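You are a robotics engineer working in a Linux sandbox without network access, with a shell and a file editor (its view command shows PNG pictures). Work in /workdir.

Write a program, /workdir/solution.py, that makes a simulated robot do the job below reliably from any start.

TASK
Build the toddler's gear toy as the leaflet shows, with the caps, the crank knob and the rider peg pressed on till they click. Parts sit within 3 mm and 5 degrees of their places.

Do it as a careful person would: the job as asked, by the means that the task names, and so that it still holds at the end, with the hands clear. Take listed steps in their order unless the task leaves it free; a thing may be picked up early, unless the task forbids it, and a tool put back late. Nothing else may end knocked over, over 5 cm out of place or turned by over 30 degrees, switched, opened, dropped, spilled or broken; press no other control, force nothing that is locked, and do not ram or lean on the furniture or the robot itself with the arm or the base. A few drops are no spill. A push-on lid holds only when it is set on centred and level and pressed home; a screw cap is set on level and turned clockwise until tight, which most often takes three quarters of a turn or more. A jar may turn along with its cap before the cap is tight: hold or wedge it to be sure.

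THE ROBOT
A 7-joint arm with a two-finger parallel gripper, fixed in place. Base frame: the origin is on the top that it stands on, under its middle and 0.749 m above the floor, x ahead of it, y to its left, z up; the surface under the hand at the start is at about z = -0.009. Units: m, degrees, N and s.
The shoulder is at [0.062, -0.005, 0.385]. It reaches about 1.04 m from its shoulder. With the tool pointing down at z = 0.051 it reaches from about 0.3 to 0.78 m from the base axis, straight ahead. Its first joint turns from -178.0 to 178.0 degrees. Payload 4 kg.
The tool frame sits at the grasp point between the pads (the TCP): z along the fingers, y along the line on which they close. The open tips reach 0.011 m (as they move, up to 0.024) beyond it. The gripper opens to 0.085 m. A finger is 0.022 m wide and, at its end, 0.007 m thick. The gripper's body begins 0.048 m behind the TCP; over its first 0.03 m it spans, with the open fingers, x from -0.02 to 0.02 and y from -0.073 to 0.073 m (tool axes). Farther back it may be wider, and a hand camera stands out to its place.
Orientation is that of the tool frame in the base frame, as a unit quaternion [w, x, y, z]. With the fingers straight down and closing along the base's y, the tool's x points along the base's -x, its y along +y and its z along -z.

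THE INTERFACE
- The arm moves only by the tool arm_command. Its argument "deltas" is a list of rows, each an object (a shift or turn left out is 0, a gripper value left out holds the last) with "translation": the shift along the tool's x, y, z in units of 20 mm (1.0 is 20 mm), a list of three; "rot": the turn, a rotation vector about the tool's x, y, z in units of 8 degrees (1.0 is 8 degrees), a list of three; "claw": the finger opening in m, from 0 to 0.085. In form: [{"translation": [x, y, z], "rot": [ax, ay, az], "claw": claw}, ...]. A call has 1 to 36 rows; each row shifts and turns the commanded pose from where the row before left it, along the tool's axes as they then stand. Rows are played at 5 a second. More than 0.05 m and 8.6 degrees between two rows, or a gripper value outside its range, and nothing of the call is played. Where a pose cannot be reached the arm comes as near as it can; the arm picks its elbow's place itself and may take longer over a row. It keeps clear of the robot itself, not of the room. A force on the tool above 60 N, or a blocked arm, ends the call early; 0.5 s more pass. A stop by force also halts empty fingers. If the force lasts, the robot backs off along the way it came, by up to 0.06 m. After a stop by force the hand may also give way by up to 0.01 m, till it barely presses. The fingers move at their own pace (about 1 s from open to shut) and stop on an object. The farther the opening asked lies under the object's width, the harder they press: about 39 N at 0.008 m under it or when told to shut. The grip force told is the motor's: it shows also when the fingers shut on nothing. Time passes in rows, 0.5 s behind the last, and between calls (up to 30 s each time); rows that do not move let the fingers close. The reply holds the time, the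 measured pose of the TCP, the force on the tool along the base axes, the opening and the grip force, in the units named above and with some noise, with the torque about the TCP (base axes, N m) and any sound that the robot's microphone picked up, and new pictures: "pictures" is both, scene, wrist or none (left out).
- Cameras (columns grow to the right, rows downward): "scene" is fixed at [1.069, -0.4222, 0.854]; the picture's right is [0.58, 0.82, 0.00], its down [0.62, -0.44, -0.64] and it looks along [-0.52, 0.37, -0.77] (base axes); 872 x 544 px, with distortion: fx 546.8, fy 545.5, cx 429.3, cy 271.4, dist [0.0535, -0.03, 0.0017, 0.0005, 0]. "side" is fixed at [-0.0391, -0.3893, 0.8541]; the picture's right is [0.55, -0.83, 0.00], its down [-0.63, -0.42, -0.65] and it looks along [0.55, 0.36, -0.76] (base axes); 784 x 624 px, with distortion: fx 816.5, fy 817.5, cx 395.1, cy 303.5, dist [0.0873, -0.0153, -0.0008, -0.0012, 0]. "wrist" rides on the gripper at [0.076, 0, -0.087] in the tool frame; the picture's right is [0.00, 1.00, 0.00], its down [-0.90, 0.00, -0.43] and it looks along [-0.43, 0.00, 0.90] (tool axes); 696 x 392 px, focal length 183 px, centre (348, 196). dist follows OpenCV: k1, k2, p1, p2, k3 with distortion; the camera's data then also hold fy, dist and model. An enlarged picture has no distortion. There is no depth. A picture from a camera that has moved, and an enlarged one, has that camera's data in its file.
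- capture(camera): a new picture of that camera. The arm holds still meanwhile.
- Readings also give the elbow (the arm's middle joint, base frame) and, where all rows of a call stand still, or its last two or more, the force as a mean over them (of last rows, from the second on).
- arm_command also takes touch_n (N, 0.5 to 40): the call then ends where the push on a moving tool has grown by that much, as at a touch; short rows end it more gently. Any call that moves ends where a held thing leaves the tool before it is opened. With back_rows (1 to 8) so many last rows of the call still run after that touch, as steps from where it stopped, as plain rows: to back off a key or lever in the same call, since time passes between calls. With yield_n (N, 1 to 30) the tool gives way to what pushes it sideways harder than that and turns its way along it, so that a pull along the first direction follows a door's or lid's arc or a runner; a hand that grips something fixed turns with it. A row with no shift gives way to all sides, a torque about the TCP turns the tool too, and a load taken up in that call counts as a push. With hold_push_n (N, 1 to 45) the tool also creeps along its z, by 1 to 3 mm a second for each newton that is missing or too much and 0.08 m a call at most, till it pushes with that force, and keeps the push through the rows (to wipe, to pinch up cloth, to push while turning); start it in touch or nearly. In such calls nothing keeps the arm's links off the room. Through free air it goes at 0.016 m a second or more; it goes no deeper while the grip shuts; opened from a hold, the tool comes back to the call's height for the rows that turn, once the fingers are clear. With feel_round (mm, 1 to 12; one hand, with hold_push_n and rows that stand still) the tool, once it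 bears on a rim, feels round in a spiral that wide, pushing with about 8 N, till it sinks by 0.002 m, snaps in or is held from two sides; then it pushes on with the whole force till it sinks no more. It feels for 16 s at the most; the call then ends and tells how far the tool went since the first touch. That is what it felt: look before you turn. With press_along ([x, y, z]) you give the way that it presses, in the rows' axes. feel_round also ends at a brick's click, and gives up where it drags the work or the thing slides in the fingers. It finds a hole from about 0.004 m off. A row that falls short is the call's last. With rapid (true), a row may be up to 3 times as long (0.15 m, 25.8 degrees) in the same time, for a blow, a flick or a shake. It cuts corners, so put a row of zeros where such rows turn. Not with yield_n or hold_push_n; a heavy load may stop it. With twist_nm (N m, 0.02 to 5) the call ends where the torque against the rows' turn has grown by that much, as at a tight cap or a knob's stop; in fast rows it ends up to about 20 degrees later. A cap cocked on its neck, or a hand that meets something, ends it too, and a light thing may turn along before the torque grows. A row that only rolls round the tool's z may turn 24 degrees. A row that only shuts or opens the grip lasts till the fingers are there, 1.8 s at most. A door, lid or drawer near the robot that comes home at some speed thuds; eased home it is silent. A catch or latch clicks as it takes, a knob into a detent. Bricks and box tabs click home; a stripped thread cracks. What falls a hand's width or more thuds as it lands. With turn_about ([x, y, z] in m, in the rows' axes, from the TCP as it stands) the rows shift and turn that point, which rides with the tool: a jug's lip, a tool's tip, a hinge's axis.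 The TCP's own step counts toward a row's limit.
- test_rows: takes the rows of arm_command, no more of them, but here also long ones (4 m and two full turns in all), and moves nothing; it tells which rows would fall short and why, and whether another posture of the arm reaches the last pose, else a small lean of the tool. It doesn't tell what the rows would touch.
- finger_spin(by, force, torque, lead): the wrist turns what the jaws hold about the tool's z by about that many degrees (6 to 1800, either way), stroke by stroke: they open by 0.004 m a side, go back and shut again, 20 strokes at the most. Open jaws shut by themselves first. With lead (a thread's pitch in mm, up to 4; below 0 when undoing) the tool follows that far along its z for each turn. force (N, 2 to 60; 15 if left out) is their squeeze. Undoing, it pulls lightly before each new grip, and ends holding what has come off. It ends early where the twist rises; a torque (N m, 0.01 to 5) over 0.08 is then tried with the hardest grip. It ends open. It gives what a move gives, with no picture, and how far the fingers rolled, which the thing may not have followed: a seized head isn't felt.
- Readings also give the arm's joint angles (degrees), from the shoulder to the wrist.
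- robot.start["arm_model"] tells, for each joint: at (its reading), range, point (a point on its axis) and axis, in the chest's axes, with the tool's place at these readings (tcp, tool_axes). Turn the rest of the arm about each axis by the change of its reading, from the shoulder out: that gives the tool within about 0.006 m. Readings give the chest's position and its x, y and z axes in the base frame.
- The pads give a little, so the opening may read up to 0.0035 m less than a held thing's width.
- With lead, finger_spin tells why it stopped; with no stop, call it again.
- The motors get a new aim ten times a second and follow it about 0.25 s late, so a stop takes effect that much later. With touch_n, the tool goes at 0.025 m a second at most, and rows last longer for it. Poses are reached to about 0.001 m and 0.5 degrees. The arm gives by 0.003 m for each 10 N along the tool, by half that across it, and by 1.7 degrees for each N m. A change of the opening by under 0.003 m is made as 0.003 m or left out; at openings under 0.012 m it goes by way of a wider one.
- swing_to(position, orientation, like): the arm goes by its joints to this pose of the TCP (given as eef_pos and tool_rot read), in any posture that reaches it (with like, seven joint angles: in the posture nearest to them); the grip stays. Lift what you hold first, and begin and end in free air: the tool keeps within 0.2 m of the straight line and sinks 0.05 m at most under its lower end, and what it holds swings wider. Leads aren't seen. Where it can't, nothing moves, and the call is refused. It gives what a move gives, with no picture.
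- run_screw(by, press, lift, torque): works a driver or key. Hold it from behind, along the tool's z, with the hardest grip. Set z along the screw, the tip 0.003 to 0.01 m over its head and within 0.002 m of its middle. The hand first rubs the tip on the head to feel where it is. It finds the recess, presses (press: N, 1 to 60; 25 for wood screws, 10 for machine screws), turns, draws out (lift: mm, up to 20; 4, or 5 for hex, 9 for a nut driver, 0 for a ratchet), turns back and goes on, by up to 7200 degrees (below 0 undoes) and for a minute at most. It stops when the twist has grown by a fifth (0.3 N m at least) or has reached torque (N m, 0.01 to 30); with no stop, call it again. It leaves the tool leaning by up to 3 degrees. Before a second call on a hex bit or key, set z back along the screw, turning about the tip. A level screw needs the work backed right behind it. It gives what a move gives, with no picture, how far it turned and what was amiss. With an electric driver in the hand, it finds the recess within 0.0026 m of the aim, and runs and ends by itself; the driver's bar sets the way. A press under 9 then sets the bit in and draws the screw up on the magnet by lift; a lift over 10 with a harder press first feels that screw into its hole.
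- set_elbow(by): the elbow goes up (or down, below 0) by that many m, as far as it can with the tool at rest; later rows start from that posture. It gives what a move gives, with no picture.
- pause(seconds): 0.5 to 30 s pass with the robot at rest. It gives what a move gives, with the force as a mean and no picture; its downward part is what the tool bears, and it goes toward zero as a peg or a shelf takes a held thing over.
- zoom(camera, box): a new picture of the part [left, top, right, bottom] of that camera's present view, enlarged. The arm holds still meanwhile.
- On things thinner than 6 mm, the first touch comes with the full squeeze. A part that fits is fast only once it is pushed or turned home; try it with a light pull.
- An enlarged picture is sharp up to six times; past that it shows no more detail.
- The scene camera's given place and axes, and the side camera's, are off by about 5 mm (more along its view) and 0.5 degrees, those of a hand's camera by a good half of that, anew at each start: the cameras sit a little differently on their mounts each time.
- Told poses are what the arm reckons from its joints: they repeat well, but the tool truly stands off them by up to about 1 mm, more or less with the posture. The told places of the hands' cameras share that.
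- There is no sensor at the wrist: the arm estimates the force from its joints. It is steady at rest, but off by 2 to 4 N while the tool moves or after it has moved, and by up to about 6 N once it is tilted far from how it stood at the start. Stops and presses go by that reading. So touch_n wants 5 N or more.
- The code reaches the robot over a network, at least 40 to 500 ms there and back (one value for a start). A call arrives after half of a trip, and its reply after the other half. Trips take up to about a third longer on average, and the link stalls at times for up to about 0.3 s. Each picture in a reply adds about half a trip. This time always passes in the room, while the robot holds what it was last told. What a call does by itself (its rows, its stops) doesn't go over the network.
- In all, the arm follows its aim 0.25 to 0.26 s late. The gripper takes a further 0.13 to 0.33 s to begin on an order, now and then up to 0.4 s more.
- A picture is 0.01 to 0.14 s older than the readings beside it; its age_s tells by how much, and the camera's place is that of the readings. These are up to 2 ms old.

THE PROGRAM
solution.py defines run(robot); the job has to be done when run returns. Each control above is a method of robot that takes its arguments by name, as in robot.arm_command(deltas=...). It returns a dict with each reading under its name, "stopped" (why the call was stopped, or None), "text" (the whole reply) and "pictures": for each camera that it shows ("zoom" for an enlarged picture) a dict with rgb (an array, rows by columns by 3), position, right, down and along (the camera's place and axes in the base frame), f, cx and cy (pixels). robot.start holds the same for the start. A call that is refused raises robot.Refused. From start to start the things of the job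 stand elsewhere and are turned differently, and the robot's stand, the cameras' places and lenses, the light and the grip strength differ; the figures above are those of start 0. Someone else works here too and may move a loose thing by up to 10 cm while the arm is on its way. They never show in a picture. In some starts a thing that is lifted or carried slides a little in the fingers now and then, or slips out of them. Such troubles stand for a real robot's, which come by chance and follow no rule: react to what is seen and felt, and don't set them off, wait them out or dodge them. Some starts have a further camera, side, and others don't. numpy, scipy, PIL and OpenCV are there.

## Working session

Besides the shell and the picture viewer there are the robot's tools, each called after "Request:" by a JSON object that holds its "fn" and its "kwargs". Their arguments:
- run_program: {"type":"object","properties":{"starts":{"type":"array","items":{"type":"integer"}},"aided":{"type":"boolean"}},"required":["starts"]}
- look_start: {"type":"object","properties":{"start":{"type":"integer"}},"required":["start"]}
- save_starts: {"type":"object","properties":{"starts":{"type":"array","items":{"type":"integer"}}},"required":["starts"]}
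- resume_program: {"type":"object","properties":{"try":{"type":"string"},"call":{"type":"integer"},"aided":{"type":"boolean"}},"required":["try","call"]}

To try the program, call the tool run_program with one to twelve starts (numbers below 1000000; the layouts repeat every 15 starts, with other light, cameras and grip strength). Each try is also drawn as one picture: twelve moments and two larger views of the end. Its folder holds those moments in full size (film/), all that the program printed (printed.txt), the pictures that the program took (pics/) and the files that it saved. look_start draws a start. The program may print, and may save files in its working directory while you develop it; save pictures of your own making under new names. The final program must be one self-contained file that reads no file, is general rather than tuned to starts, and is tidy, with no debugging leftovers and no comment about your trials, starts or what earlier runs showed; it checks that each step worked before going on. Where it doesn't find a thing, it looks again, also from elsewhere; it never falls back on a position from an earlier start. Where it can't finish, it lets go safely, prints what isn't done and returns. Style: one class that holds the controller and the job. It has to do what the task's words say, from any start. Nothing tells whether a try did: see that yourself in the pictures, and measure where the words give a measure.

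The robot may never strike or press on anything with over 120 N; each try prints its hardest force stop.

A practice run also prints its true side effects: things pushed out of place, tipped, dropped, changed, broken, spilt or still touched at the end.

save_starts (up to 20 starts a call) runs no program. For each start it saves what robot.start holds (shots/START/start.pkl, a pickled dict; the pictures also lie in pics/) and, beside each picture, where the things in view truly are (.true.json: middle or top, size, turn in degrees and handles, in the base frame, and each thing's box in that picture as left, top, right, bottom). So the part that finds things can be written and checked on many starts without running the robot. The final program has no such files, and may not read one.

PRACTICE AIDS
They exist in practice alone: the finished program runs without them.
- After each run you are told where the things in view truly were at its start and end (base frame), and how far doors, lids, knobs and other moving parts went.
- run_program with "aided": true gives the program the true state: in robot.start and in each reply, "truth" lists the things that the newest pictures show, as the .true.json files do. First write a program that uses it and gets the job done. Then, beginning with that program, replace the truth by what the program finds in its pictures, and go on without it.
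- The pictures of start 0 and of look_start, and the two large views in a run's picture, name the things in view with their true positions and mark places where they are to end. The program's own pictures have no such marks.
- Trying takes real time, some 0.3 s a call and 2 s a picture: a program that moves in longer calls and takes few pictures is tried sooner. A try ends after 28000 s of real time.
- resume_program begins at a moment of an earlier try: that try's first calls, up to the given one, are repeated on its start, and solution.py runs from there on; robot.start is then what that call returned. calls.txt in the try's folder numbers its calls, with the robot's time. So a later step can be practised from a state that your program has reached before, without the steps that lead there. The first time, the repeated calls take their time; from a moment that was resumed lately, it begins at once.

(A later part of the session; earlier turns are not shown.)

Request:
{"fn": "run_program", "kwargs": {"starts": [1008,1009,1010,1011,1012,1013,1014,1015,1016,1017,1018,1019], "aided": false}}

```text
start 1008: the program ran to its end; ended at 871 s after 515 calls; force stops 0; side effects: none; picture: runs/047_start1008/film.png
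truly, at the start (base frame, m): gear board middle [0.454, 0.293, 0.023], turned 10.0 degrees; toy gear middle [0.177, 0.24, 0.007], turned -87.0 degrees; toy gear middle [0.037, 0.257, 0.007], turned 134.0 degrees; toy gear middle [0.13, 0.455, 0.007], turned -62.0 degrees; toy gear middle [0.862, 0.214, 0.007], turned 8.0 degrees; toy gear middle [0.872, 0.449, 0.007], turned 68.0 degrees; toy gear middle [0.68, 0.474, 0.007], turned -163.0 degrees; peg cap middle [0.481, 0.459, 0.003], turned 39.0 degrees; peg cap middle [0.423, 0.124, 0.003], turned 13.0 degrees; peg cap middle [0.719, 0.233, 0.003], turned -91.0 degrees; peg cap middle [0.302, 0.443, 0.003], turned 82.0 degrees; peg cap middle [0.751, 0.185, 0.003], turned -110.0 degrees; peg cap middle [0.539, 0.484, 0.003], turned -168.0 degrees; crank knob middle [0.212, 0.331, 0.006], turned 0.0 degrees; rider peg middle [0.673, 0.209, 0.007], turned 86.0 degrees; leaflet middle [0.406, 0.632, 0.127], turned 10.0 degrees
truly, at the end (base frame, m): gear board middle [0.454, 0.293, 0.023], turned 10.0 degrees; toy gear middle [0.361, 0.263, 0.029], turned 9.0 degrees; toy gear middle [0.395, 0.328, 0.029], turned 144.0 degrees; toy gear middle [0.449, 0.297, 0.029], turned -161.0 degrees; toy gear middle [0.487, 0.247, 0.029], turned 133.0 degrees; toy gear middle [0.539, 0.274, 0.029], turned 95.0 degrees; toy gear middle [0.549, 0.346, 0.029], turned -94.0 degrees; peg cap middle [0.448, 0.297, 0.051], turned 19.0 degrees; peg cap middle [0.395, 0.328, 0.051], turned 37.0 degrees; peg cap middle [0.539, 0.274, 0.051], turned -81.0 degrees; peg cap middle [0.487, 0.247, 0.051], turned 47.0 degrees; peg cap middle [0.549, 0.346, 0.051], turned -85.0 degrees; peg cap middle [0.361, 0.264, 0.051], turned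 172.0 degrees; crank knob middle [0.391, 0.268, 0.055], turned -138.0 degrees; rider peg middle [0.547, 0.32, 0.058], turned -110.0 degrees

start 1009: the program ran to its end; ended at 970 s after 538 calls; force stops 0; side effects: none; picture: runs/047_start1009/film.png
truly, at the start (base frame, m): gear board middle [0.485, -0.034, 0.021], turned -35.0 degrees; toy gear middle [0.249, 0.061, 0.006], turned -127.0 degrees; toy gear middle [0.172, 0.22, 0.006], turned 111.0 degrees; toy gear middle [0.342, 0.181, 0.006], turned -52.0 degrees; toy gear middle [0.756, -0.308, 0.006], turned 74.0 degrees; toy gear middle [0.451, -0.287, 0.006], turned 117.0 degrees; toy gear middle [0.807, -0.102, 0.006], turned -162.0 degrees; peg cap middle [0.396, 0.256, 0.002], turned -97.0 degrees; peg cap middle [0.362, -0.181, 0.002], turned -100.0 degrees; peg cap middle [0.575, 0.071, 0.002], turned 137.0 degrees; peg cap middle [0.71, -0.053, 0.002], turned -23.0 degrees; peg cap middle [0.686, 0.051, 0.002], turned 73.0 degrees; peg cap middle [0.651, -0.226, 0.002], turned -19.0 degrees; crank knob middle [0.336, -0.104, 0.004], turned 154.0 degrees; rider peg middle [0.531, -0.237, 0.005], turned -56.0 degrees; leaflet middle [0.664, 0.237, 0.126], turned -35.0 degrees
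truly, at the end (base frame, m): gear board middle [0.485, -0.034, 0.021], turned -35.0 degrees; toy gear middle [0.398, 0.01, 0.028], turned -35.0 degrees; toy gear middle [0.468, 0.032, 0.028], turned 99.0 degrees; toy gear middle [0.485, -0.027, 0.028], turned -115.0 degrees; toy gear middle [0.477, -0.091, 0.028], turned 8.0 degrees; toy gear middle [0.533, -0.107, 0.028], turned 161.0 degrees; toy gear middle [0.59, -0.063, 0.028], turned -143.0 degrees; peg cap middle [0.59, -0.063, 0.049], turned -147.0 degrees; peg cap middle [0.477, -0.091, 0.049], turned -75.0 degrees; peg cap middle [0.399, 0.01, 0.049], turned 120.0 degrees; peg cap middle [0.468, 0.032, 0.049], turned -1.0 degrees; peg cap middle [0.532, -0.107, 0.049], turned 53.0 degrees; peg cap middle [0.484, -0.027, 0.049], turned -13.0 degrees; crank knob middle [0.423, -0.007, 0.054], turned -83.0 degrees; rider peg middle [0.57, -0.078, 0.057], turned -82.0 degrees

start 1010: the program ran to its end; ended at 978 s after 552 calls; force stops 0; side effects: none; picture: runs/047_start1010/film.png
truly, at the start (base frame, m): gear board middle [0.499, -0.081, 0.025], turned -34.0 degrees; toy gear middle [0.293, 0.03, 0.009], turned -122.0 degrees; toy gear middle [0.216, -0.066, 0.009], turned 139.0 degrees; toy gear middle [0.403, 0.294, 0.009], turned 116.0 degrees; toy gear middle [0.897, -0.205, 0.009], turned 114.0 degrees; toy gear middle [0.456, -0.263, 0.009], turned -10.0 degrees; toy gear middle [0.795, -0.1, 0.009], turned -118.0 degrees; peg cap middle [0.323, 0.15, 0.005], turned -141.0 degrees; peg cap middle [0.424, 0.139, 0.005], turned 65.0 degrees; peg cap middle [0.703, -0.008, 0.005], turned -45.0 degrees; peg cap middle [0.636, -0.004, 0.005], turned 145.0 degrees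; peg cap middle [0.464, 0.099, 0.005], turned -147.0 degrees; peg cap middle [0.523, 0.082, 0.005], turned -45.0 degrees; crank knob middle [0.519, 0.155, 0.008], turned 44.0 degrees; rider peg middle [0.586, -0.332, 0.009], turned -113.0 degrees
truly, at the end (base frame, m): gear board middle [0.499, -0.08, 0.025], turned -34.0 degrees; toy gear middle [0.411, -0.036, 0.031], turned -33.0 degrees; toy gear middle [0.482, -0.014, 0.031], turned 143.0 degrees; toy gear middle [0.498, -0.073, 0.031], turned 36.0 degrees; toy gear middle [0.491, -0.137, 0.031], turned 47.0 degrees; toy gear middle [0.547, -0.153, 0.031], turned 17.0 degrees; toy gear middle [0.604, -0.109, 0.031], turned -141.0 degrees; peg cap middle [0.604, -0.109, 0.053], turned -175.0 degrees; peg cap middle [0.546, -0.153, 0.053], turned 32.0 degrees; peg cap middle [0.491, -0.137, 0.053], turned -67.0 degrees; peg cap middle [0.412, -0.036, 0.053], turned 141.0 degrees; peg cap middle [0.481, -0.014, 0.053], turned -167.0 degrees; peg cap middle [0.498, -0.073, 0.053], turned -64.0 degrees; crank knob middle [0.437, -0.053, 0.057], turned 74.0 degrees; rider peg middle [0.583, -0.126, 0.06], turned -120.0 degrees

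start 1011: the program ran to its end; ended at 935 s after 549 calls; force stops 0; side effects: none; picture: runs/047_start1011/film.png
truly, at the start (base frame, m): gear board middle [0.368, -0.159, 0.023], turned -57.0 degrees; toy gear middle [0.281, 0.087, 0.007], turned -151.0 degrees; toy gear middle [0.181, 0.042, 0.007], turned 109.0 degrees; toy gear middle [0.411, 0.171, 0.007], turned -33.0 degrees; toy gear middle [0.635, -0.437, 0.007], turned 113.0 degrees; toy gear middle [0.534, -0.332, 0.007], turned 114.0 degrees; toy gear middle [0.683, -0.278, 0.007], turned 130.0 degrees; peg cap middle [0.626, -0.211, 0.003], turned -71.0 degrees; peg cap middle [0.257, 0.215, 0.003], turned -93.0 degrees; peg cap middle [0.549, -0.064, 0.003], turned -174.0 degrees; peg cap middle [0.416, -0.001, 0.003], turned 103.0 degrees; peg cap middle [0.545, 0.039, 0.003], turned 143.0 degrees; peg cap middle [0.499, -0.432, 0.003], turned 178.0 degrees; crank knob middle [0.51, -0.013, 0.005], turned -31.0 degrees; rider peg middle [0.593, -0.143, 0.006], turned -179.0 degrees; leaflet middle [0.699, 0.066, 0.127], turned -53.0 degrees
truly, at the end (base frame, m): gear board middle [0.368, -0.159, 0.023], turned -57.0 degrees; toy gear middle [0.305, -0.085, 0.029], turned -55.0 degrees; toy gear middle [0.378, -0.092, 0.029], turned 77.0 degrees; toy gear middle [0.371, -0.153, 0.029], turned -78.0 degrees; toy gear middle [0.338, -0.208, 0.029], turned -134.0 degrees; toy gear middle [0.385, -0.245, 0.029], turned 100.0 degrees; toy gear middle [0.454, -0.226, 0.029], turned -162.0 degrees; peg cap middle [0.305, -0.085, 0.051], turned -84.0 degrees; peg cap middle [0.455, -0.226, 0.051], turned -165.0 degrees; peg cap middle [0.339, -0.208, 0.051], turned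 160.0 degrees; peg cap middle [0.378, -0.092, 0.051], turned 92.0 degrees; peg cap middle [0.37, -0.152, 0.051], turned 116.0 degrees; peg cap middle [0.384, -0.245, 0.051], turned -179.0 degrees; crank knob middle [0.323, -0.11, 0.055], turned -43.0 degrees; rider peg middle [0.43, -0.234, 0.058], turned -89.0 degrees

start 1012: the program ran to its end; ended at 938 s after 558 calls; force stops 0; side effects: none; picture: runs/047_start1012/film.png
truly, at the start (base frame, m): gear board middle [0.428, 0.244, 0.028], turned -124.0 degrees; toy gear middle [0.554, 0.457, 0.012], turned 147.0 degrees; toy gear middle [0.502, 0.625, 0.012], turned -2.0 degrees; toy gear middle [0.691, 0.286, 0.012], turned 139.0 degrees; toy gear middle [0.166, 0.002, 0.012], turned 143.0 degrees; toy gear middle [0.196, 0.099, 0.012], turned 112.0 degrees; toy gear middle [0.358, -0.155, 0.012], turned -132.0 degrees; peg cap middle [0.652, 0.206, 0.008], turned 39.0 degrees; peg cap middle [0.283, 0.069, 0.008], turned -114.0 degrees; peg cap middle [0.426, 0.01, 0.008], turned -40.0 degrees; peg cap middle [0.368, -0.059, 0.008], turned 57.0 degrees; peg cap middle [0.624, 0.347, 0.008], turned 102.0 degrees; peg cap middle [0.583, 0.16, 0.008], turned 85.0 degrees; crank knob middle [0.836, 0.427, 0.011], turned 90.0 degrees; rider peg middle [0.488, -0.012, 0.012], turned -25.0 degrees; leaflet middle [0.744, 0.075, 0.132], turned -125.0 degrees
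truly, at the end (base frame, m): gear board middle [0.428, 0.244, 0.028], turned -124.0 degrees; toy gear middle [0.471, 0.332, 0.034], turned -124.0 degrees; toy gear middle [0.494, 0.262, 0.034], turned 54.0 degrees; toy gear middle [0.435, 0.246, 0.034], turned 155.0 degrees; toy gear middle [0.371, 0.253, 0.034], turned 119.0 degrees; toy gear middle [0.355, 0.196, 0.034], turned 140.0 degrees; toy gear middle [0.4, 0.139, 0.034], turned 131.0 degrees; peg cap middle [0.372, 0.252, 0.056], turned 50.0 degrees; peg cap middle [0.356, 0.196, 0.056], turned -117.0 degrees; peg cap middle [0.471, 0.332, 0.056], turned -3.0 degrees; peg cap middle [0.401, 0.139, 0.056], turned 83.0 degrees; peg cap middle [0.494, 0.262, 0.056], turned 99.0 degrees; peg cap middle [0.435, 0.245, 0.056], turned 96.0 degrees; crank knob middle [0.454, 0.306, 0.06], turned -98.0 degrees; rider peg middle [0.383, 0.159, 0.063], turned -34.0 degrees
Trouble: the blue gear isn't between the fingers.

start 1013: the program ran to its end; ended at 1107 s after 548 calls; force stops 0; side effects: none; picture: runs/047_start1013/film.png
truly, at the start (base frame, m): gear board middle [0.235, -0.226, 0.021], turned -89.0 degrees; toy gear middle [0.196, 0.025, 0.005], turned 167.0 degrees; toy gear middle [0.313, 0.238, 0.005], turned 125.0 degrees; toy gear middle [0.343, 0.051, 0.005], turned 20.0 degrees; toy gear middle [0.168, -0.534, 0.005], turned -117.0 degrees; toy gear middle [0.046, -0.453, 0.005], turned -95.0 degrees; toy gear middle [0.317, -0.459, 0.005], turned -105.0 degrees; peg cap middle [0.438, -0.165, 0.002], turned -10.0 degrees; peg cap middle [0.411, -0.092, 0.002], turned 171.0 degrees; peg cap middle [0.085, -0.252, 0.002], turned -28.0 degrees; peg cap middle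 [0.046, -0.192, 0.002], turned -136.0 degrees; peg cap middle [0.43, -0.4, 0.002], turned 76.0 degrees; peg cap middle [0.364, -0.101, 0.002], turned 10.0 degrees; crank knob middle [0.343, 0.146, 0.019], turned -122.0 degrees; rider peg middle [0.399, -0.278, 0.005], turned 166.0 degrees; leaflet middle [0.583, -0.195, 0.125], turned -85.0 degrees
truly, at the end (base frame, m): gear board middle [0.235, -0.227, 0.021], turned -89.0 degrees; toy gear middle [0.22, -0.13, 0.027], turned -87.0 degrees; toy gear middle [0.279, -0.174, 0.027], turned 91.0 degrees; toy gear middle [0.241, -0.222, 0.027], turned -20.0 degrees; toy gear middle [0.184, -0.253, 0.027], turned -160.0 degrees; toy gear middle [0.204, -0.307, 0.027], turned -42.0 degrees; toy gear middle [0.273, -0.328, 0.027], turned 165.0 degrees; peg cap middle [0.184, -0.253, 0.049], turned -98.0 degrees; peg cap middle [0.204, -0.307, 0.049], turned 143.0 degrees; peg cap middle [0.24, -0.221, 0.049], turned 19.0 degrees; peg cap middle [0.278, -0.174, 0.049], turned -58.0 degrees; peg cap middle [0.22, -0.13, 0.049], turned 64.0 degrees; peg cap middle [0.273, -0.328, 0.049], turned -18.0 degrees; crank knob middle [0.222, -0.161, 0.054], turned 179.0 degrees; rider peg middle [0.247, -0.322, 0.057], turned -120.0 degrees

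start 1014: the program ran to its end; ended at 995 s after 613 calls; force stops 0; side effects: none; picture: runs/047_start1014/film.png
truly, at the start (base frame, m): gear board middle [0.403, 0.0, 0.028], turned -35.0 degrees; toy gear middle [0.187, 0.121, 0.012], turned -124.0 degrees; toy gear middle [0.128, 0.232, 0.012], turned 66.0 degrees; toy gear middle [0.285, 0.23, 0.012], turned 167.0 degrees; toy gear middle [0.532, -0.392, 0.012], turned 82.0 degrees; toy gear middle [0.594, -0.119, 0.012], turned 148.0 degrees; toy gear middle [0.799, -0.08, 0.012], turned -48.0 degrees; peg cap middle [0.546, 0.073, 0.008], turned 75.0 degrees; peg cap middle [0.302, 0.329, 0.008], turned 179.0 degrees; peg cap middle [0.334, -0.109, 0.008], turned 90.0 degrees; peg cap middle [0.404, 0.275, 0.008], turned -13.0 degrees; peg cap middle [0.745, -0.193, 0.008], turned -113.0 degrees; peg cap middle [0.446, -0.229, 0.008], turned -22.0 degrees; crank knob middle [0.215, 0.373, 0.011], turned 148.0 degrees; rider peg middle [0.609, 0.064, 0.012], turned 37.0 degrees
truly, at the end (base frame, m): gear board middle [0.404, 0.0, 0.028], turned -35.0 degrees; toy gear middle [0.317, 0.044, 0.034], turned -37.0 degrees; toy gear middle [0.386, 0.066, 0.034], turned 54.0 degrees; toy gear middle [0.402, 0.008, 0.034], turned 124.0 degrees; toy gear middle [0.394, -0.057, 0.034], turned -152.0 degrees; toy gear middle [0.45, -0.073, 0.034], turned 159.0 degrees; toy gear middle [0.508, -0.03, 0.034], turned -142.0 degrees; peg cap middle [0.317, 0.045, 0.056], turned 71.0 degrees; peg cap middle [0.403, 0.007, 0.056], turned 114.0 degrees; peg cap middle [0.45, -0.074, 0.056], turned 100.0 degrees; peg cap middle [0.387, 0.066, 0.056], turned -32.0 degrees; peg cap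 middle [0.508, -0.03, 0.056], turned -117.0 degrees; peg cap middle [0.395, -0.057, 0.056], turned 4.0 degrees; crank knob middle [0.342, 0.026, 0.06], turned -35.0 degrees; rider peg middle [0.487, -0.046, 0.063], turned 85.0 degrees
Trouble: the purple gear isn't between the fingers.
Trouble: the rider slipped out of the fingers.

start 1015: the program ran to its end; ended at 1086 s after 629 calls; force stops 0; side effects: none; picture: runs/047_start1015/film.png
truly, at the start (base frame, m): gear board middle [0.487, 0.102, 0.021], turned -7.0 degrees; toy gear middle [0.206, 0.048, 0.006], turned -82.0 degrees; toy gear middle [0.105, 0.308, 0.006], turned 3.0 degrees; toy gear middle [0.285, 0.394, 0.006], turned 36.0 degrees; toy gear middle [0.894, -0.044, 0.006], turned 21.0 degrees; toy gear middle [0.904, 0.113, 0.006], turned -118.0 degrees; toy gear middle [0.751, 0.073, 0.006], turned 61.0 degrees; peg cap middle [0.549, 0.255, 0.002], turned -168.0 degrees; peg cap middle [0.523, 0.302, 0.002], turned -91.0 degrees; peg cap middle [0.631, 0.268, 0.002], turned -5.0 degrees; peg cap middle [0.614, 0.222, 0.002], turned -142.0 degrees; peg cap middle [0.45, 0.245, 0.002], turned -128.0 degrees; peg cap middle [0.416, -0.031, 0.002], turned 102.0 degrees; crank knob middle [0.267, 0.208, 0.02], turned 19.0 degrees; rider peg middle [0.788, -0.067, 0.005], turned 148.0 degrees
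truly, at the end (base frame, m): gear board middle [0.488, 0.102, 0.021], turned -7.0 degrees; toy gear middle [0.39, 0.101, 0.028], turned -6.0 degrees; toy gear middle [0.442, 0.152, 0.028], turned -52.0 degrees; toy gear middle [0.484, 0.107, 0.028], turned -29.0 degrees; toy gear middle [0.506, 0.049, 0.028], turned 153.0 degrees; toy gear middle [0.563, 0.059, 0.028], turned -99.0 degrees; toy gear middle [0.594, 0.126, 0.028], turned -115.0 degrees; peg cap middle [0.506, 0.048, 0.05], turned 171.0 degrees; peg cap middle [0.483, 0.108, 0.05], turned -98.0 degrees; peg cap middle [0.563, 0.059, 0.05], turned -27.0 degrees; peg cap middle [0.39, 0.101, 0.05], turned -105.0 degrees; peg cap middle [0.442, 0.152, 0.05], turned -135.0 degrees; peg cap middle [0.594, 0.125, 0.05], turned 146.0 degrees; crank knob middle [0.42, 0.097, 0.054], turned -55.0 degrees; rider peg middle [0.583, 0.102, 0.058], turned -125.0 degrees
Trouble: the blue gear slipped out of the fingers.
Trouble: the cap slipped out of the fingers.

start 1016: the program ran to its end; ended at 902 s after 547 calls; force stops 0; side effects: none; picture: runs/047_start1016/film.png
truly, at the start (base frame, m): gear board middle [0.401, -0.118, 0.021], turned -168.0 degrees; toy gear middle [0.615, -0.005, 0.005], turned 109.0 degrees; toy gear middle [0.793, -0.086, 0.005], turned -91.0 degrees; toy gear middle [0.638, -0.233, 0.005], turned 19.0 degrees; toy gear middle [0.139, -0.213, 0.005], turned -172.0 degrees; toy gear middle [-0.06, -0.291, 0.005], turned -82.0 degrees; toy gear middle [0.127, -0.357, 0.005], turned -113.0 degrees; peg cap middle [0.471, -0.236, 0.001], turned -64.0 degrees; peg cap middle [0.425, -0.305, 0.001], turned -107.0 degrees; peg cap middle [0.781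, -0.198, 0.001], turned -147.0 degrees; peg cap middle [0.327, -0.269, 0.001], turned 164.0 degrees; peg cap middle [0.532, -0.224, 0.001], turned 96.0 degrees; peg cap middle [0.555, -0.281, 0.001], turned -161.0 degrees; crank knob middle [0.632, -0.109, 0.003], turned 74.0 degrees; rider peg middle [0.174, -0.042, 0.004], turned 11.0 degrees; leaflet middle [0.46, -0.466, 0.125], turned -167.0 degrees
truly, at the end (base frame, m): gear board middle [0.401, -0.118, 0.021], turned -168.0 degrees; toy gear middle [0.493, -0.086, 0.027], turned -168.0 degrees; toy gear middle [0.46, -0.152, 0.027], turned -170.0 degrees; toy gear middle [0.408, -0.123, 0.027], turned 21.0 degrees; toy gear middle [0.366, -0.074, 0.027], turned -125.0 degrees; toy gear middle [0.316, -0.102, 0.027], turned 60.0 degrees; toy gear middle [0.308, -0.175, 0.027], turned 87.0 degrees; peg cap middle [0.407, -0.122, 0.049], turned -50.0 degrees; peg cap middle [0.493, -0.086, 0.049], turned -81.0 degrees; peg cap middle [0.316, -0.102, 0.049], turned 99.0 degrees; peg cap middle [0.308, -0.174, 0.049], turned 176.0 degrees; peg cap middle [0.461, -0.152, 0.049], turned 108.0 degrees; peg cap middle [0.367, -0.073, 0.049], turned -149.0 degrees; crank knob middle [0.463, -0.093, 0.053], turned 90.0 degrees; rider peg middle [0.309, -0.149, 0.056], turned -106.0 degrees; leaflet middle [0.46, -0.466, 0.125], turned -167.0 degrees

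start 1017: the program ran to its end; ended at 817 s after 535 calls; force stops 0; side effects: none; picture: runs/047_start1017/film.png
truly, at the start (base frame, m): gear board middle [0.338, 0.382, 0.024], turned -94.0 degrees; toy gear middle [0.338, 0.622, 0.008], turned 170.0 degrees; toy gear middle [0.244, 0.748, 0.008], turned 25.0 degrees; toy gear middle [0.493, 0.651, 0.008], turned 170.0 degrees; toy gear middle [0.195, -0.04, 0.008], turned -46.0 degrees; toy gear middle [0.356, -0.083, 0.008], turned 0.0 degrees; toy gear middle [0.45, 0.057, 0.008], turned 143.0 degrees; peg cap middle [0.16, 0.475, 0.005], turned -25.0 degrees; peg cap middle [0.491, 0.199, 0.005], turned -143.0 degrees; peg cap middle [0.49, 0.331, 0.005], turned -148.0 degrees; peg cap middle [0.508, 0.521, 0.005], turned 176.0 degrees; peg cap middle [0.212, 0.182, 0.005], turned -114.0 degrees; peg cap middle [0.504, 0.274, 0.005], turned 122.0 degrees; crank knob middle [0.45, 0.564, 0.007], turned 174.0 degrees; rider peg middle [0.335, 0.035, 0.008], turned 108.0 degrees; leaflet middle [0.686, 0.367, 0.129], turned -97.0 degrees
truly, at the end (base frame, m): gear board middle [0.338, 0.382, 0.024], turned -94.0 degrees; toy gear middle [0.332, 0.48, 0.03], turned -93.0 degrees; toy gear middle [0.385, 0.431, 0.03], turned 40.0 degrees; toy gear middle [0.344, 0.387, 0.03], turned 96.0 degrees; toy gear middle [0.286, 0.361, 0.03], turned -11.0 degrees; toy gear middle [0.299, 0.305, 0.03], turned 100.0 degrees; toy gear middle [0.367, 0.277, 0.03], turned 160.0 degrees; peg cap middle [0.367, 0.277, 0.052], turned -59.0 degrees; peg cap middle [0.299, 0.304, 0.052], turned -116.0 degrees; peg cap middle [0.344, 0.387, 0.052], turned -136.0 degrees; peg cap middle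 [0.386, 0.431, 0.052], turned 173.0 degrees; peg cap middle [0.331, 0.48, 0.052], turned 167.0 degrees; peg cap middle [0.285, 0.361, 0.052], turned 149.0 degrees; crank knob middle [0.33, 0.449, 0.057], turned -44.0 degrees; rider peg middle [0.342, 0.286, 0.06], turned -21.0 degrees

start 1018: the program ran to its end; ended at 986 s after 557 calls; force stops 0; side effects: none; picture: runs/047_start1018/film.png
truly, at the start (base frame, m): gear board middle [0.462, -0.134, 0.025], turned -55.0 degrees; toy gear middle [0.395, 0.173, 0.009], turned 26.0 degrees; toy gear middle [0.178, 0.026, 0.009], turned 73.0 degrees; toy gear middle [0.306, 0.274, 0.009], turned -54.0 degrees; toy gear middle [0.591, -0.442, 0.009], turned -120.0 degrees; toy gear middle [0.751, -0.398, 0.009], turned 35.0 degrees; toy gear middle [0.74, -0.245, 0.009], turned -132.0 degrees; peg cap middle [0.561, 0.046, 0.005], turned 3.0 degrees; peg cap middle [0.594, 0.004, 0.005], turned -7.0 degrees; peg cap middle [0.661, -0.146, 0.005], turned 132.0 degrees; peg cap middle [0.607, -0.081, 0.005], turned 131.0 degrees; peg cap middle [0.284, -0.187, 0.005], turned 56.0 degrees; peg cap middle [0.639, -0.31, 0.005], turned 157.0 degrees; crank knob middle [0.291, 0.009, 0.008], turned -143.0 degrees; rider peg middle [0.655, -0.499, 0.009], turned 42.0 degrees
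truly, at the end (base frame, m): gear board middle [0.463, -0.134, 0.025], turned -55.0 degrees; toy gear middle [0.397, -0.063, 0.031], turned -54.0 degrees; toy gear middle [0.47, -0.066, 0.031], turned 80.0 degrees; toy gear middle [0.465, -0.127, 0.031], turned -137.0 degrees; toy gear middle [0.436, -0.185, 0.031], turned -51.0 degrees; toy gear middle [0.482, -0.219, 0.031], turned 64.0 degrees; toy gear middle [0.551, -0.198, 0.031], turned -158.0 degrees; peg cap middle [0.435, -0.184, 0.053], turned -21.0 degrees; peg cap middle [0.464, -0.127, 0.053], turned -31.0 degrees; peg cap middle [0.482, -0.219, 0.053], turned 124.0 degrees; peg cap middle [0.397, -0.063, 0.053], turned 121.0 degrees; peg cap middle [0.469, -0.066, 0.053], turned 77.0 degrees; peg cap middle [0.551, -0.198, 0.053], turned 162.0 degrees; crank knob middle [0.415, -0.088, 0.057], turned -73.0 degrees; rider peg middle [0.526, -0.208, 0.06], turned -114.0 degrees
Trouble: the orange gear slipped out of the fingers.

start 1019: the program ran to its end; ended at 1104 s after 604 calls; force stops 0; side effects: none; picture: runs/047_start1019/film.png
truly, at the start (base frame, m): gear board middle [0.566, 0.139, 0.02], turned -138.0 degrees; toy gear middle [0.723, 0.326, 0.004], turned 134.0 degrees; toy gear middle [0.754, 0.456, 0.004], turned 37.0 degrees; toy gear middle [0.85, 0.272, 0.004], turned -77.0 degrees; toy gear middle [0.213, -0.14, 0.004], turned 18.0 degrees; toy gear middle [0.274, 0.108, 0.004], turned 80.0 degrees; toy gear middle [0.393, -0.097, 0.004], turned 122.0 degrees; peg cap middle [0.671, 0.035, 0.0], turned -177.0 degrees; peg cap middle [0.547, -0.118, 0.0], turned -119.0 degrees; peg cap middle [0.421, 0.197, 0.0], turned -99.0 degrees; peg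 cap middle [0.468, 0.313, 0.0], turned -37.0 degrees; peg cap middle [0.72, 0.091, 0.0], turned -33.0 degrees; peg cap middle [0.777, 0.207, 0.0], turned 9.0 degrees; crank knob middle [0.758, 0.133, 0.003], turned -135.0 degrees; rider peg middle [0.439, -0.272, 0.004], turned 98.0 degrees; leaflet middle [0.797, -0.12, 0.124], turned -137.0 degrees
truly, at the end (base frame, m): gear board middle [0.566, 0.139, 0.02], turned -138.0 degrees; toy gear middle [0.629, 0.213, 0.026], turned -139.0 degrees; toy gear middle [0.635, 0.14, 0.026], turned -50.0 degrees; toy gear middle [0.574, 0.138, 0.026], turned 22.0 degrees; toy gear middle [0.514, 0.16, 0.026], turned 65.0 degrees; toy gear middle [0.484, 0.11, 0.026], turned 20.0 degrees; toy gear middle [0.513, 0.043, 0.026], turned 116.0 degrees; peg cap middle [0.574, 0.138, 0.048], turned -165.0 degrees; peg cap middle [0.513, 0.16, 0.048], turned -92.0 degrees; peg cap middle [0.514, 0.043, 0.048], turned -116.0 degrees; peg cap middle [0.634, 0.14, 0.048], turned -43.0 degrees; peg cap middle [0.629, 0.213, 0.048], turned -20.0 degrees; peg cap middle [0.484, 0.11, 0.048], turned 109.0 degrees; crank knob middle [0.606, 0.192, 0.052], turned -78.0 degrees; rider peg middle [0.502, 0.067, 0.055], turned 70.0 degrees
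Trouble: the red gear isn't between the fingers.
Trouble: the purple gear slipped out of the fingers.
```

```bash
cd /workdir; cmp solution.py dev/bak/solution_047.py && cmp solution.py runs/047_start1008/solution.py && echo same; python3 - <<'E'
from PIL import Image, ImageDraw
import glob
fs=sorted(glob.glob('/workdir/runs/047_*/film.png'))
o=Image.new('RGB',(4*420,3*262))
for k,f in enumerate(fs):
    last=sorted(glob.glob(f[:-4]+'/*.png'))[-1]
    im=Image.open(last).convert('RGB'); w,h=im.size
    im=im.crop((int(w*.27),int(h*.27),int(w*.73),int(h*.73))).resize((420,262),Image.LANCZOS)
    ImageDraw.Draw(im).text((3,3),f.split('/')[-2],fill=(0,255,255)); o.paste(im,(420*(k%4),262*(k//4)))
o.save('/workdir/tmp/ends047.png')
E
cat runs/047_*/printed.txt
```

```text
same
Trouble: the blue gear isn't between the fingers.
Trouble: the purple gear isn't between the fingers.
Trouble: the rider slipped out of the fingers.
Trouble: the blue gear slipped out of the fingers.
Trouble: the cap slipped out of the fingers.
Trouble: the orange gear slipped out of the fingers.
Trouble: the red gear isn't between the fingers.
Trouble: the purple gear slipped out of the fingers.
```

View /workdir/tmp/ends047.png

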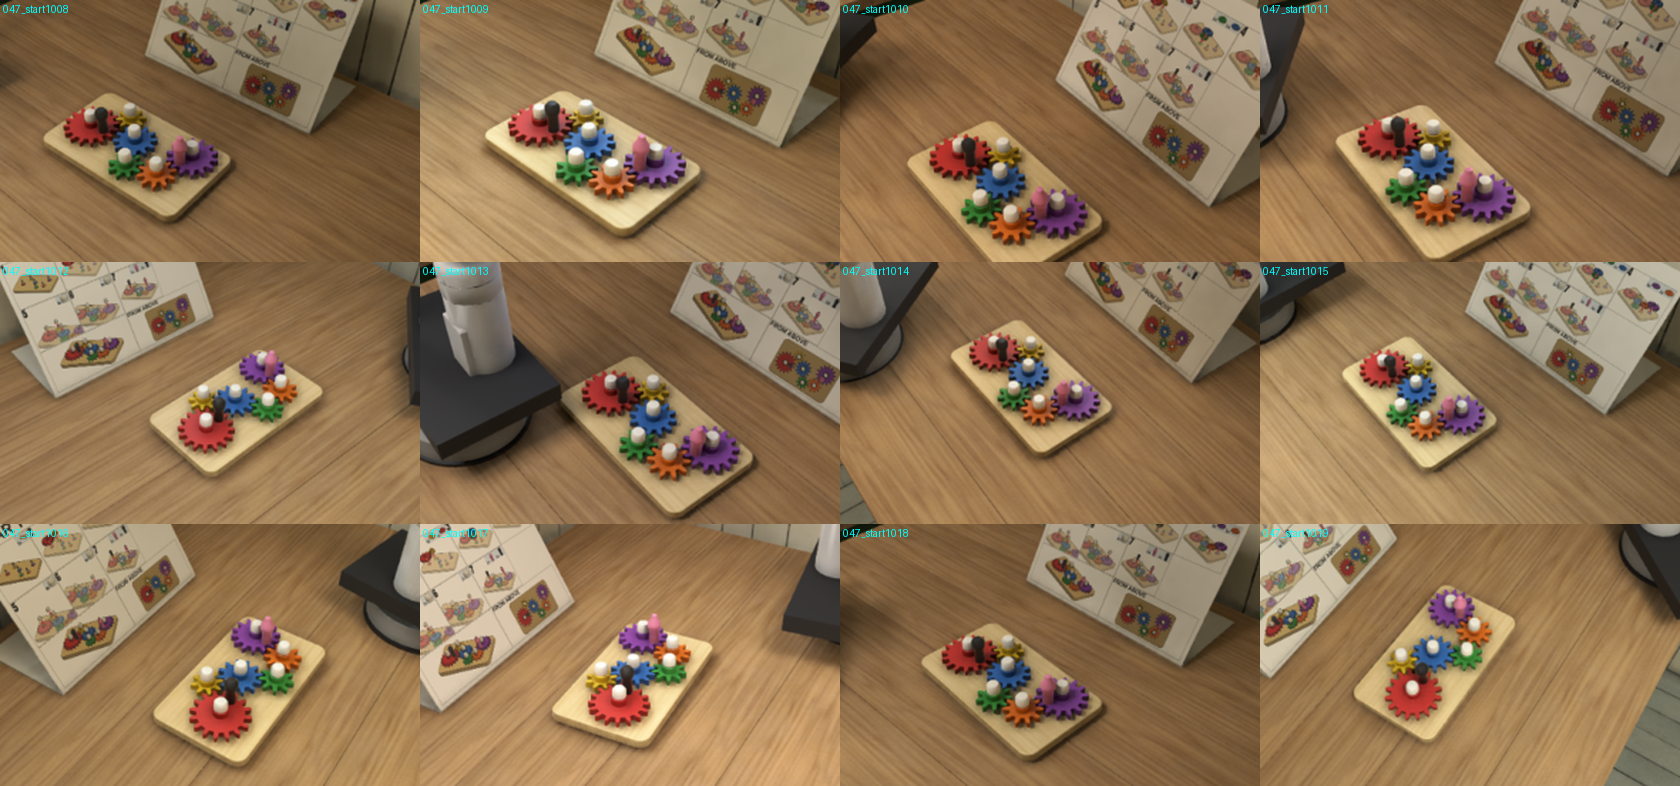

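Request:
{"fn": "run_program", "kwargs": {"starts": [1020,1021,1022,119], "aided": false}}

```text
start 1020: the program ran to its end; ended at 833 s after 526 calls; force stops 0; side effects: none; picture: runs/048_start1020/film.png
truly, at the start (base frame, m): gear board middle [0.533, 0.035, 0.018], turned -13.0 degrees; toy gear middle [0.298, 0.085, 0.003], turned -109.0 degrees; toy gear middle [0.27, -0.074, 0.003], turned 121.0 degrees; toy gear middle [0.342, 0.244, 0.003], turned 17.0 degrees; toy gear middle [0.77, -0.096, 0.003], turned 5.0 degrees; toy gear middle [0.936, -0.028, 0.003], turned 66.0 degrees; toy gear middle [0.778, 0.015, 0.003], turned -15.0 degrees; peg cap middle [0.493, -0.137, -0.001], turned 161.0 degrees; peg cap middle [0.589, 0.154, -0.001], turned 35.0 degrees; peg cap middle [0.401, -0.087, -0.001], turned 126.0 degrees; peg cap middle [0.459, 0.193, -0.001], turned 51.0 degrees; peg cap middle [0.546, -0.183, -0.001], turned -156.0 degrees; peg cap middle [0.781, 0.149, -0.001], turned -46.0 degrees; crank knob middle [0.176, 0.271, 0.001], turned 122.0 degrees; rider peg middle [0.835, -0.222, 0.002], turned -42.0 degrees; leaflet middle [0.613, 0.377, 0.123], turned -10.0 degrees
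truly, at the end (base frame, m): gear board middle [0.533, 0.035, 0.018], turned -13.0 degrees; toy gear middle [0.435, 0.044, 0.025], turned -16.0 degrees; toy gear middle [0.492, 0.089, 0.025], turned -149.0 degrees; toy gear middle [0.53, 0.041, 0.025], turned -34.0 degrees; toy gear middle [0.546, -0.021, 0.025], turned -49.0 degrees; toy gear middle [0.603, -0.016, 0.025], turned 35.0 degrees; toy gear middle [0.641, 0.047, 0.025], turned -115.0 degrees; peg cap middle [0.546, -0.021, 0.046], turned 178.0 degrees; peg cap middle [0.436, 0.044, 0.046], turned 23.0 degrees; peg cap middle [0.493, 0.09, 0.046], turned 143.0 degrees; peg cap middle [0.529, 0.041, 0.046], turned 23.0 degrees; peg cap middle [0.604, -0.016, 0.046], turned -140.0 degrees; peg cap middle [0.641, 0.047, 0.046], turned -45.0 degrees; crank knob middle [0.465, 0.036, 0.051], turned 1.0 degrees; rider peg middle [0.63, 0.022, 0.054], turned -118.0 degrees
Trouble: the yellow gear isn't between the fingers.

start 1021: the program ran to its end; ended at 778 s after 528 calls; force stops 0; side effects: none; picture: runs/048_start1021/film.png
truly, at the start (base frame, m): gear board middle [0.493, 0.267, 0.024], turned -127.0 degrees; toy gear middle [0.5, 0.551, 0.009], turned 143.0 degrees; toy gear middle [0.605, 0.512, 0.009], turned -21.0 degrees; toy gear middle [0.68, 0.443, 0.009], turned -47.0 degrees; toy gear middle [0.188, 0.252, 0.009], turned -37.0 degrees; toy gear middle [0.334, 0.117, 0.009], turned -33.0 degrees; toy gear middle [0.434, 0.01, 0.009], turned -5.0 degrees; peg cap middle [0.456, 0.447, 0.005], turned -163.0 degrees; peg cap middle [0.568, 0.109, 0.005], turned -131.0 degrees; peg cap middle [0.295, 0.37, 0.005], turned 126.0 degrees; peg cap middle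 [0.305, 0.274, 0.005], turned -7.0 degrees; peg cap middle [0.687, 0.212, 0.005], turned -45.0 degrees; peg cap middle [0.631, 0.237, 0.005], turned -68.0 degrees; crank knob middle [0.691, 0.57, 0.007], turned 87.0 degrees; rider peg middle [0.324, -0.145, 0.008], turned -122.0 degrees; leaflet middle [0.768, 0.088, 0.129], turned -122.0 degrees
truly, at the end (base frame, m): gear board middle [0.493, 0.267, 0.024], turned -127.0 degrees; toy gear middle [0.54, 0.353, 0.031], turned -127.0 degrees; toy gear middle [0.56, 0.282, 0.031], turned 7.0 degrees; toy gear middle [0.501, 0.268, 0.031], turned -118.0 degrees; toy gear middle [0.437, 0.277, 0.031], turned -123.0 degrees; toy gear middle [0.419, 0.223, 0.031], turned 30.0 degrees; toy gear middle [0.461, 0.163, 0.031], turned 129.0 degrees; peg cap middle [0.56, 0.282, 0.052], turned 174.0 degrees; peg cap middle [0.437, 0.278, 0.052], turned -107.0 degrees; peg cap middle [0.419, 0.223, 0.052], turned 105.0 degrees; peg cap middle [0.461, 0.163, 0.052], turned -43.0 degrees; peg cap middle [0.501, 0.268, 0.052], turned -37.0 degrees; peg cap middle [0.54, 0.353, 0.052], turned -43.0 degrees; crank knob middle [0.522, 0.328, 0.057], turned 53.0 degrees; rider peg middle [0.445, 0.184, 0.06], turned 129.0 degrees
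Trouble: the yellow gear isn't between the fingers.

start 1022: the program ran to its end; ended at 971 s after 601 calls; force stops 0; side effects: none; picture: runs/048_start1022/film.png
truly, at the start (base frame, m): gear board middle [0.465, 0.263, 0.02], turned -125.0 degrees; toy gear middle [0.501, 0.534, 0.004], turned 159.0 degrees; toy gear middle [0.714, 0.596, 0.004], turned 0.0 degrees; toy gear middle [0.614, 0.452, 0.004], turned 162.0 degrees; toy gear middle [0.327, 0.088, 0.004], turned -95.0 degrees; toy gear middle [0.264, 0.247, 0.004], turned 38.0 degrees; toy gear middle [0.352, -0.145, 0.004], turned -41.0 degrees; peg cap middle [0.694, 0.516, 0.001], turned 62.0 degrees; peg cap middle [0.638, 0.256, 0.001], turned -136.0 degrees; peg cap middle [0.497, 0.01, 0.001], turned 122.0 degrees; peg cap middle [0.535, 0.128, 0.001], turned -27.0 degrees; peg cap middle [0.592, 0.082, 0.001], turned 178.0 degrees; peg cap middle [0.715, 0.274, 0.001], turned 177.0 degrees; crank knob middle [0.697, 0.383, 0.003], turned -142.0 degrees; rider peg middle [0.154, -0.016, 0.004], turned -103.0 degrees
truly, at the end (base frame, m): gear board middle [0.465, 0.263, 0.02], turned -125.0 degrees; toy gear middle [0.51, 0.349, 0.026], turned -124.0 degrees; toy gear middle [0.531, 0.279, 0.026], turned -81.0 degrees; toy gear middle [0.472, 0.265, 0.026], turned -177.0 degrees; toy gear middle [0.408, 0.271, 0.026], turned -122.0 degrees; toy gear middle [0.391, 0.216, 0.026], turned 31.0 degrees; toy gear middle [0.434, 0.158, 0.026], turned 133.0 degrees; peg cap middle [0.435, 0.158, 0.048], turned -63.0 degrees; peg cap middle [0.531, 0.279, 0.048], turned -126.0 degrees; peg cap middle [0.51, 0.349, 0.048], turned 162.0 degrees; peg cap middle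 [0.408, 0.272, 0.048], turned -2.0 degrees; peg cap middle [0.391, 0.217, 0.048], turned -158.0 degrees; peg cap middle [0.472, 0.264, 0.048], turned -158.0 degrees; crank knob middle [0.492, 0.324, 0.053], turned -103.0 degrees; rider peg middle [0.416, 0.177, 0.056], turned 122.0 degrees
Trouble: the rider sits oddly in the fingers.
Trouble: the rider sits oddly in the fingers.

start 119: the program ran to its end; ended at 920 s after 576 calls; force stops 0; side effects: none; picture: runs/048_start119/film.png
truly, at the start (base frame, m): gear board middle [0.297, 0.399, 0.028], turned -93.0 degrees; toy gear middle [0.275, 0.642, 0.012], turned 179.0 degrees; toy gear middle [0.206, 0.756, 0.012], turned 82.0 degrees; toy gear middle [0.403, 0.694, 0.012], turned -32.0 degrees; toy gear middle [0.245, -0.049, 0.012], turned 63.0 degrees; toy gear middle [0.112, 0.17, 0.012], turned 125.0 degrees; toy gear middle [0.341, 0.109, 0.012], turned 167.0 degrees; peg cap middle [0.444, 0.4, 0.008], turned -132.0 degrees; peg cap middle [0.465, 0.203, 0.008], turned -74.0 degrees; peg cap middle [0.154, 0.337, 0.008], turned -54.0 degrees; peg cap middle [0.104, 0.452, 0.008], turned 8.0 degrees; peg cap middle [0.439, 0.474, 0.008], turned 12.0 degrees; peg cap middle [0.398, 0.596, 0.008], turned 54.0 degrees; crank knob middle [0.436, 0.53, 0.011], turned -90.0 degrees; rider peg middle [0.497, 0.018, 0.011], turned 143.0 degrees; leaflet middle [0.644, 0.379, 0.132], turned -92.0 degrees
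truly, at the end (base frame, m): gear board middle [0.297, 0.399, 0.028], turned -93.0 degrees; toy gear middle [0.289, 0.496, 0.034], turned -93.0 degrees; toy gear middle [0.344, 0.448, 0.034], turned -6.0 degrees; toy gear middle [0.303, 0.403, 0.034], turned -113.0 degrees; toy gear middle [0.244, 0.378, 0.034], turned 109.0 degrees; toy gear middle [0.259, 0.321, 0.034], turned 173.0 degrees; toy gear middle [0.328, 0.294, 0.034], turned 159.0 degrees; peg cap middle [0.244, 0.377, 0.056], turned -120.0 degrees; peg cap middle [0.327, 0.294, 0.056], turned -47.0 degrees; peg cap middle [0.259, 0.32, 0.056], turned -72.0 degrees; peg cap middle [0.289, 0.496, 0.056], turned -10.0 degrees; peg cap middle [0.302, 0.403, 0.056], turned 24.0 degrees; peg cap middle [0.344, 0.448, 0.056], turned 50.0 degrees; crank knob middle [0.288, 0.465, 0.06], turned -107.0 degrees; rider peg middle [0.303, 0.304, 0.063], turned -110.0 degrees
```

```bash
cd /workdir; cmp solution.py runs/048_start119/solution.py && echo same; grep -n -E "open\(|pickle|imwrite|truth|Debug" solution.py; grep -c "^class " solution.py; grep -l -E "No click|Not done" runs/04[78]_*/printed.txt; python3 - <<'E'
import numpy as np, glob
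from PIL import Image, ImageDraw
P=np.array([-96.72-12.97j,-51.78+44.56j,-5.05+5.35j,25-51.16j,80.16-33.24j,102.72+36.19j])
D={1020:([435+44j,492+89j,530+41j,546-21j,603-16j,641+47j],[546-21j,436+44j,493+90j,529+41j,604-16j,641+47j],465+36j,630+22j,-16,-115),
1021:([540+353j,560+282j,501+268j,437+277j,419+223j,461+163j],[560+282j,437+278j,419+223j,461+163j,501+268j,540+353j],522+328j,445+184j,-127,129),
1022:([510+349j,531+279j,472+265j,408+271j,391+216j,434+158j],[435+158j,531+279j,510+349j,408+272j,391+217j,472+264j],492+324j,416+177j,-124,133),
119:([289+496j,344+448j,303+403j,244+378j,259+321j,328+294j],[244+377j,327+294j,259+320j,289+496j,302+403j,344+448j],288+465j,303+304j,-93,159)}
B={1020:(533+35j,-13),1021:(493+267j,-127),1022:(465+263j,-125),119:(297+399j,-93)}
e=lambda a:np.exp(1j*np.radians(a))
for s,(g,c,k,r,a,b) in D.items():
    pegs=B[s][0]+P*e(B[s][1])
    print(s,'gears %.1f caps %.1f knob %.1f rider %.1f mm'%(abs(g-pegs).max(),abs(np.array(c)[:,None]-pegs).min(0).max(),abs(k-g[0]-31*e(a)),abs(r-g[5]-27*e(b))))
o=Image.new('RGB',(1280,800))
for k,d in enumerate(sorted(glob.glob('runs/048_*'))):
    im=Image.open(sorted(glob.glob(d+'/film/*.png'))[-1]).convert('RGB').resize((640,400)); ImageDraw.Draw(im).text((3,3),d,fill=(0,255,255)); o.paste(im,(640*(k%2),400*(k//2)))
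o.save('tmp/ends048.png')
E
```

```text
same
1
1020 gears 1.2 caps 0.7 knob 0.6 rider 0.7 mm
1021 gears 1.3 caps 1.3 knob 0.7 rider 1.0 mm
1022 gears 1.7 caps 1.0 knob 1.0 rider 0.9 mm
119 gears 1.4 caps 1.0 knob 0.6 rider 0.4 mm
```

View /workdir/tmp/ends048.png

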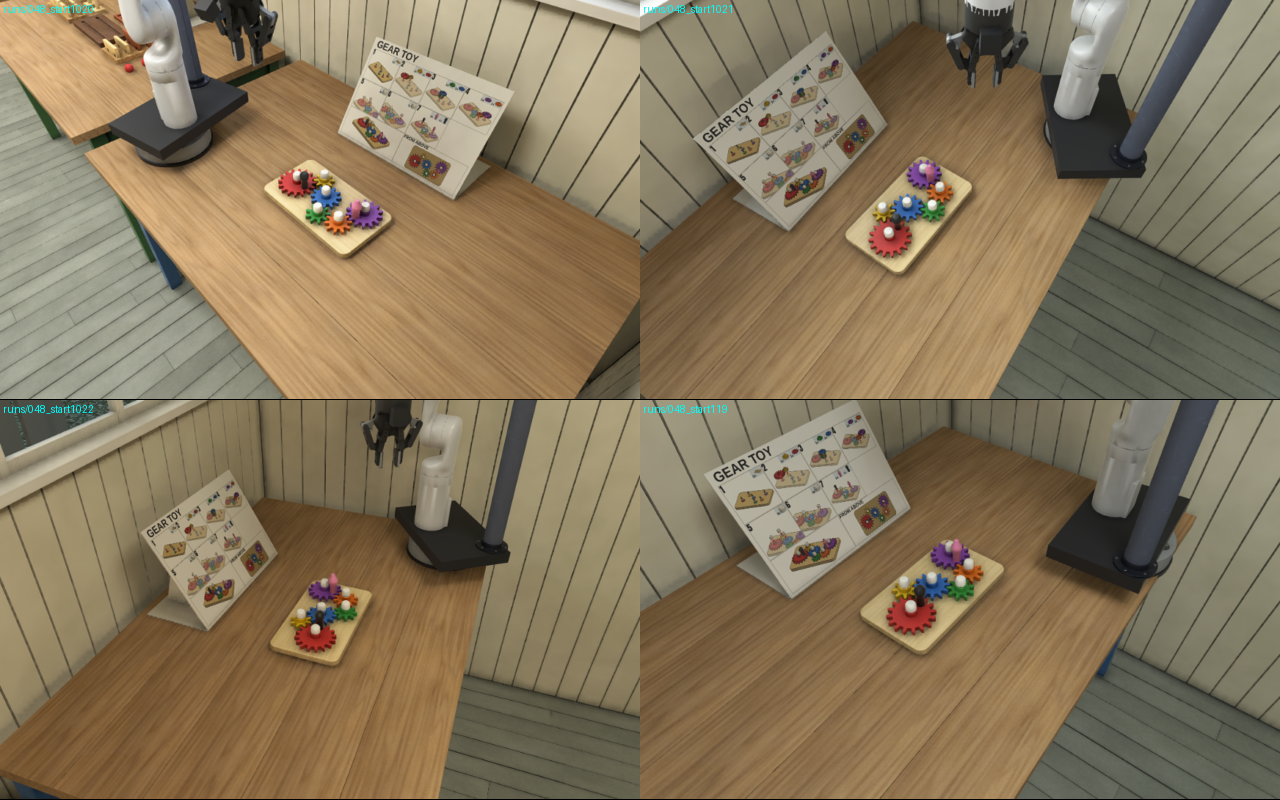

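```bash
cd /workdir && cmp solution.py dev/bak/solution_047.py && echo identical && python -c "import ast;t=ast.parse(open('solution.py').read());print([n.name for n in t.body if isinstance(n,(ast.ClassDef,ast.FunctionDef))])" && wc -l solution.py
```

```text
identical
['GearToyJob', 'run']
1730 solution.py
```

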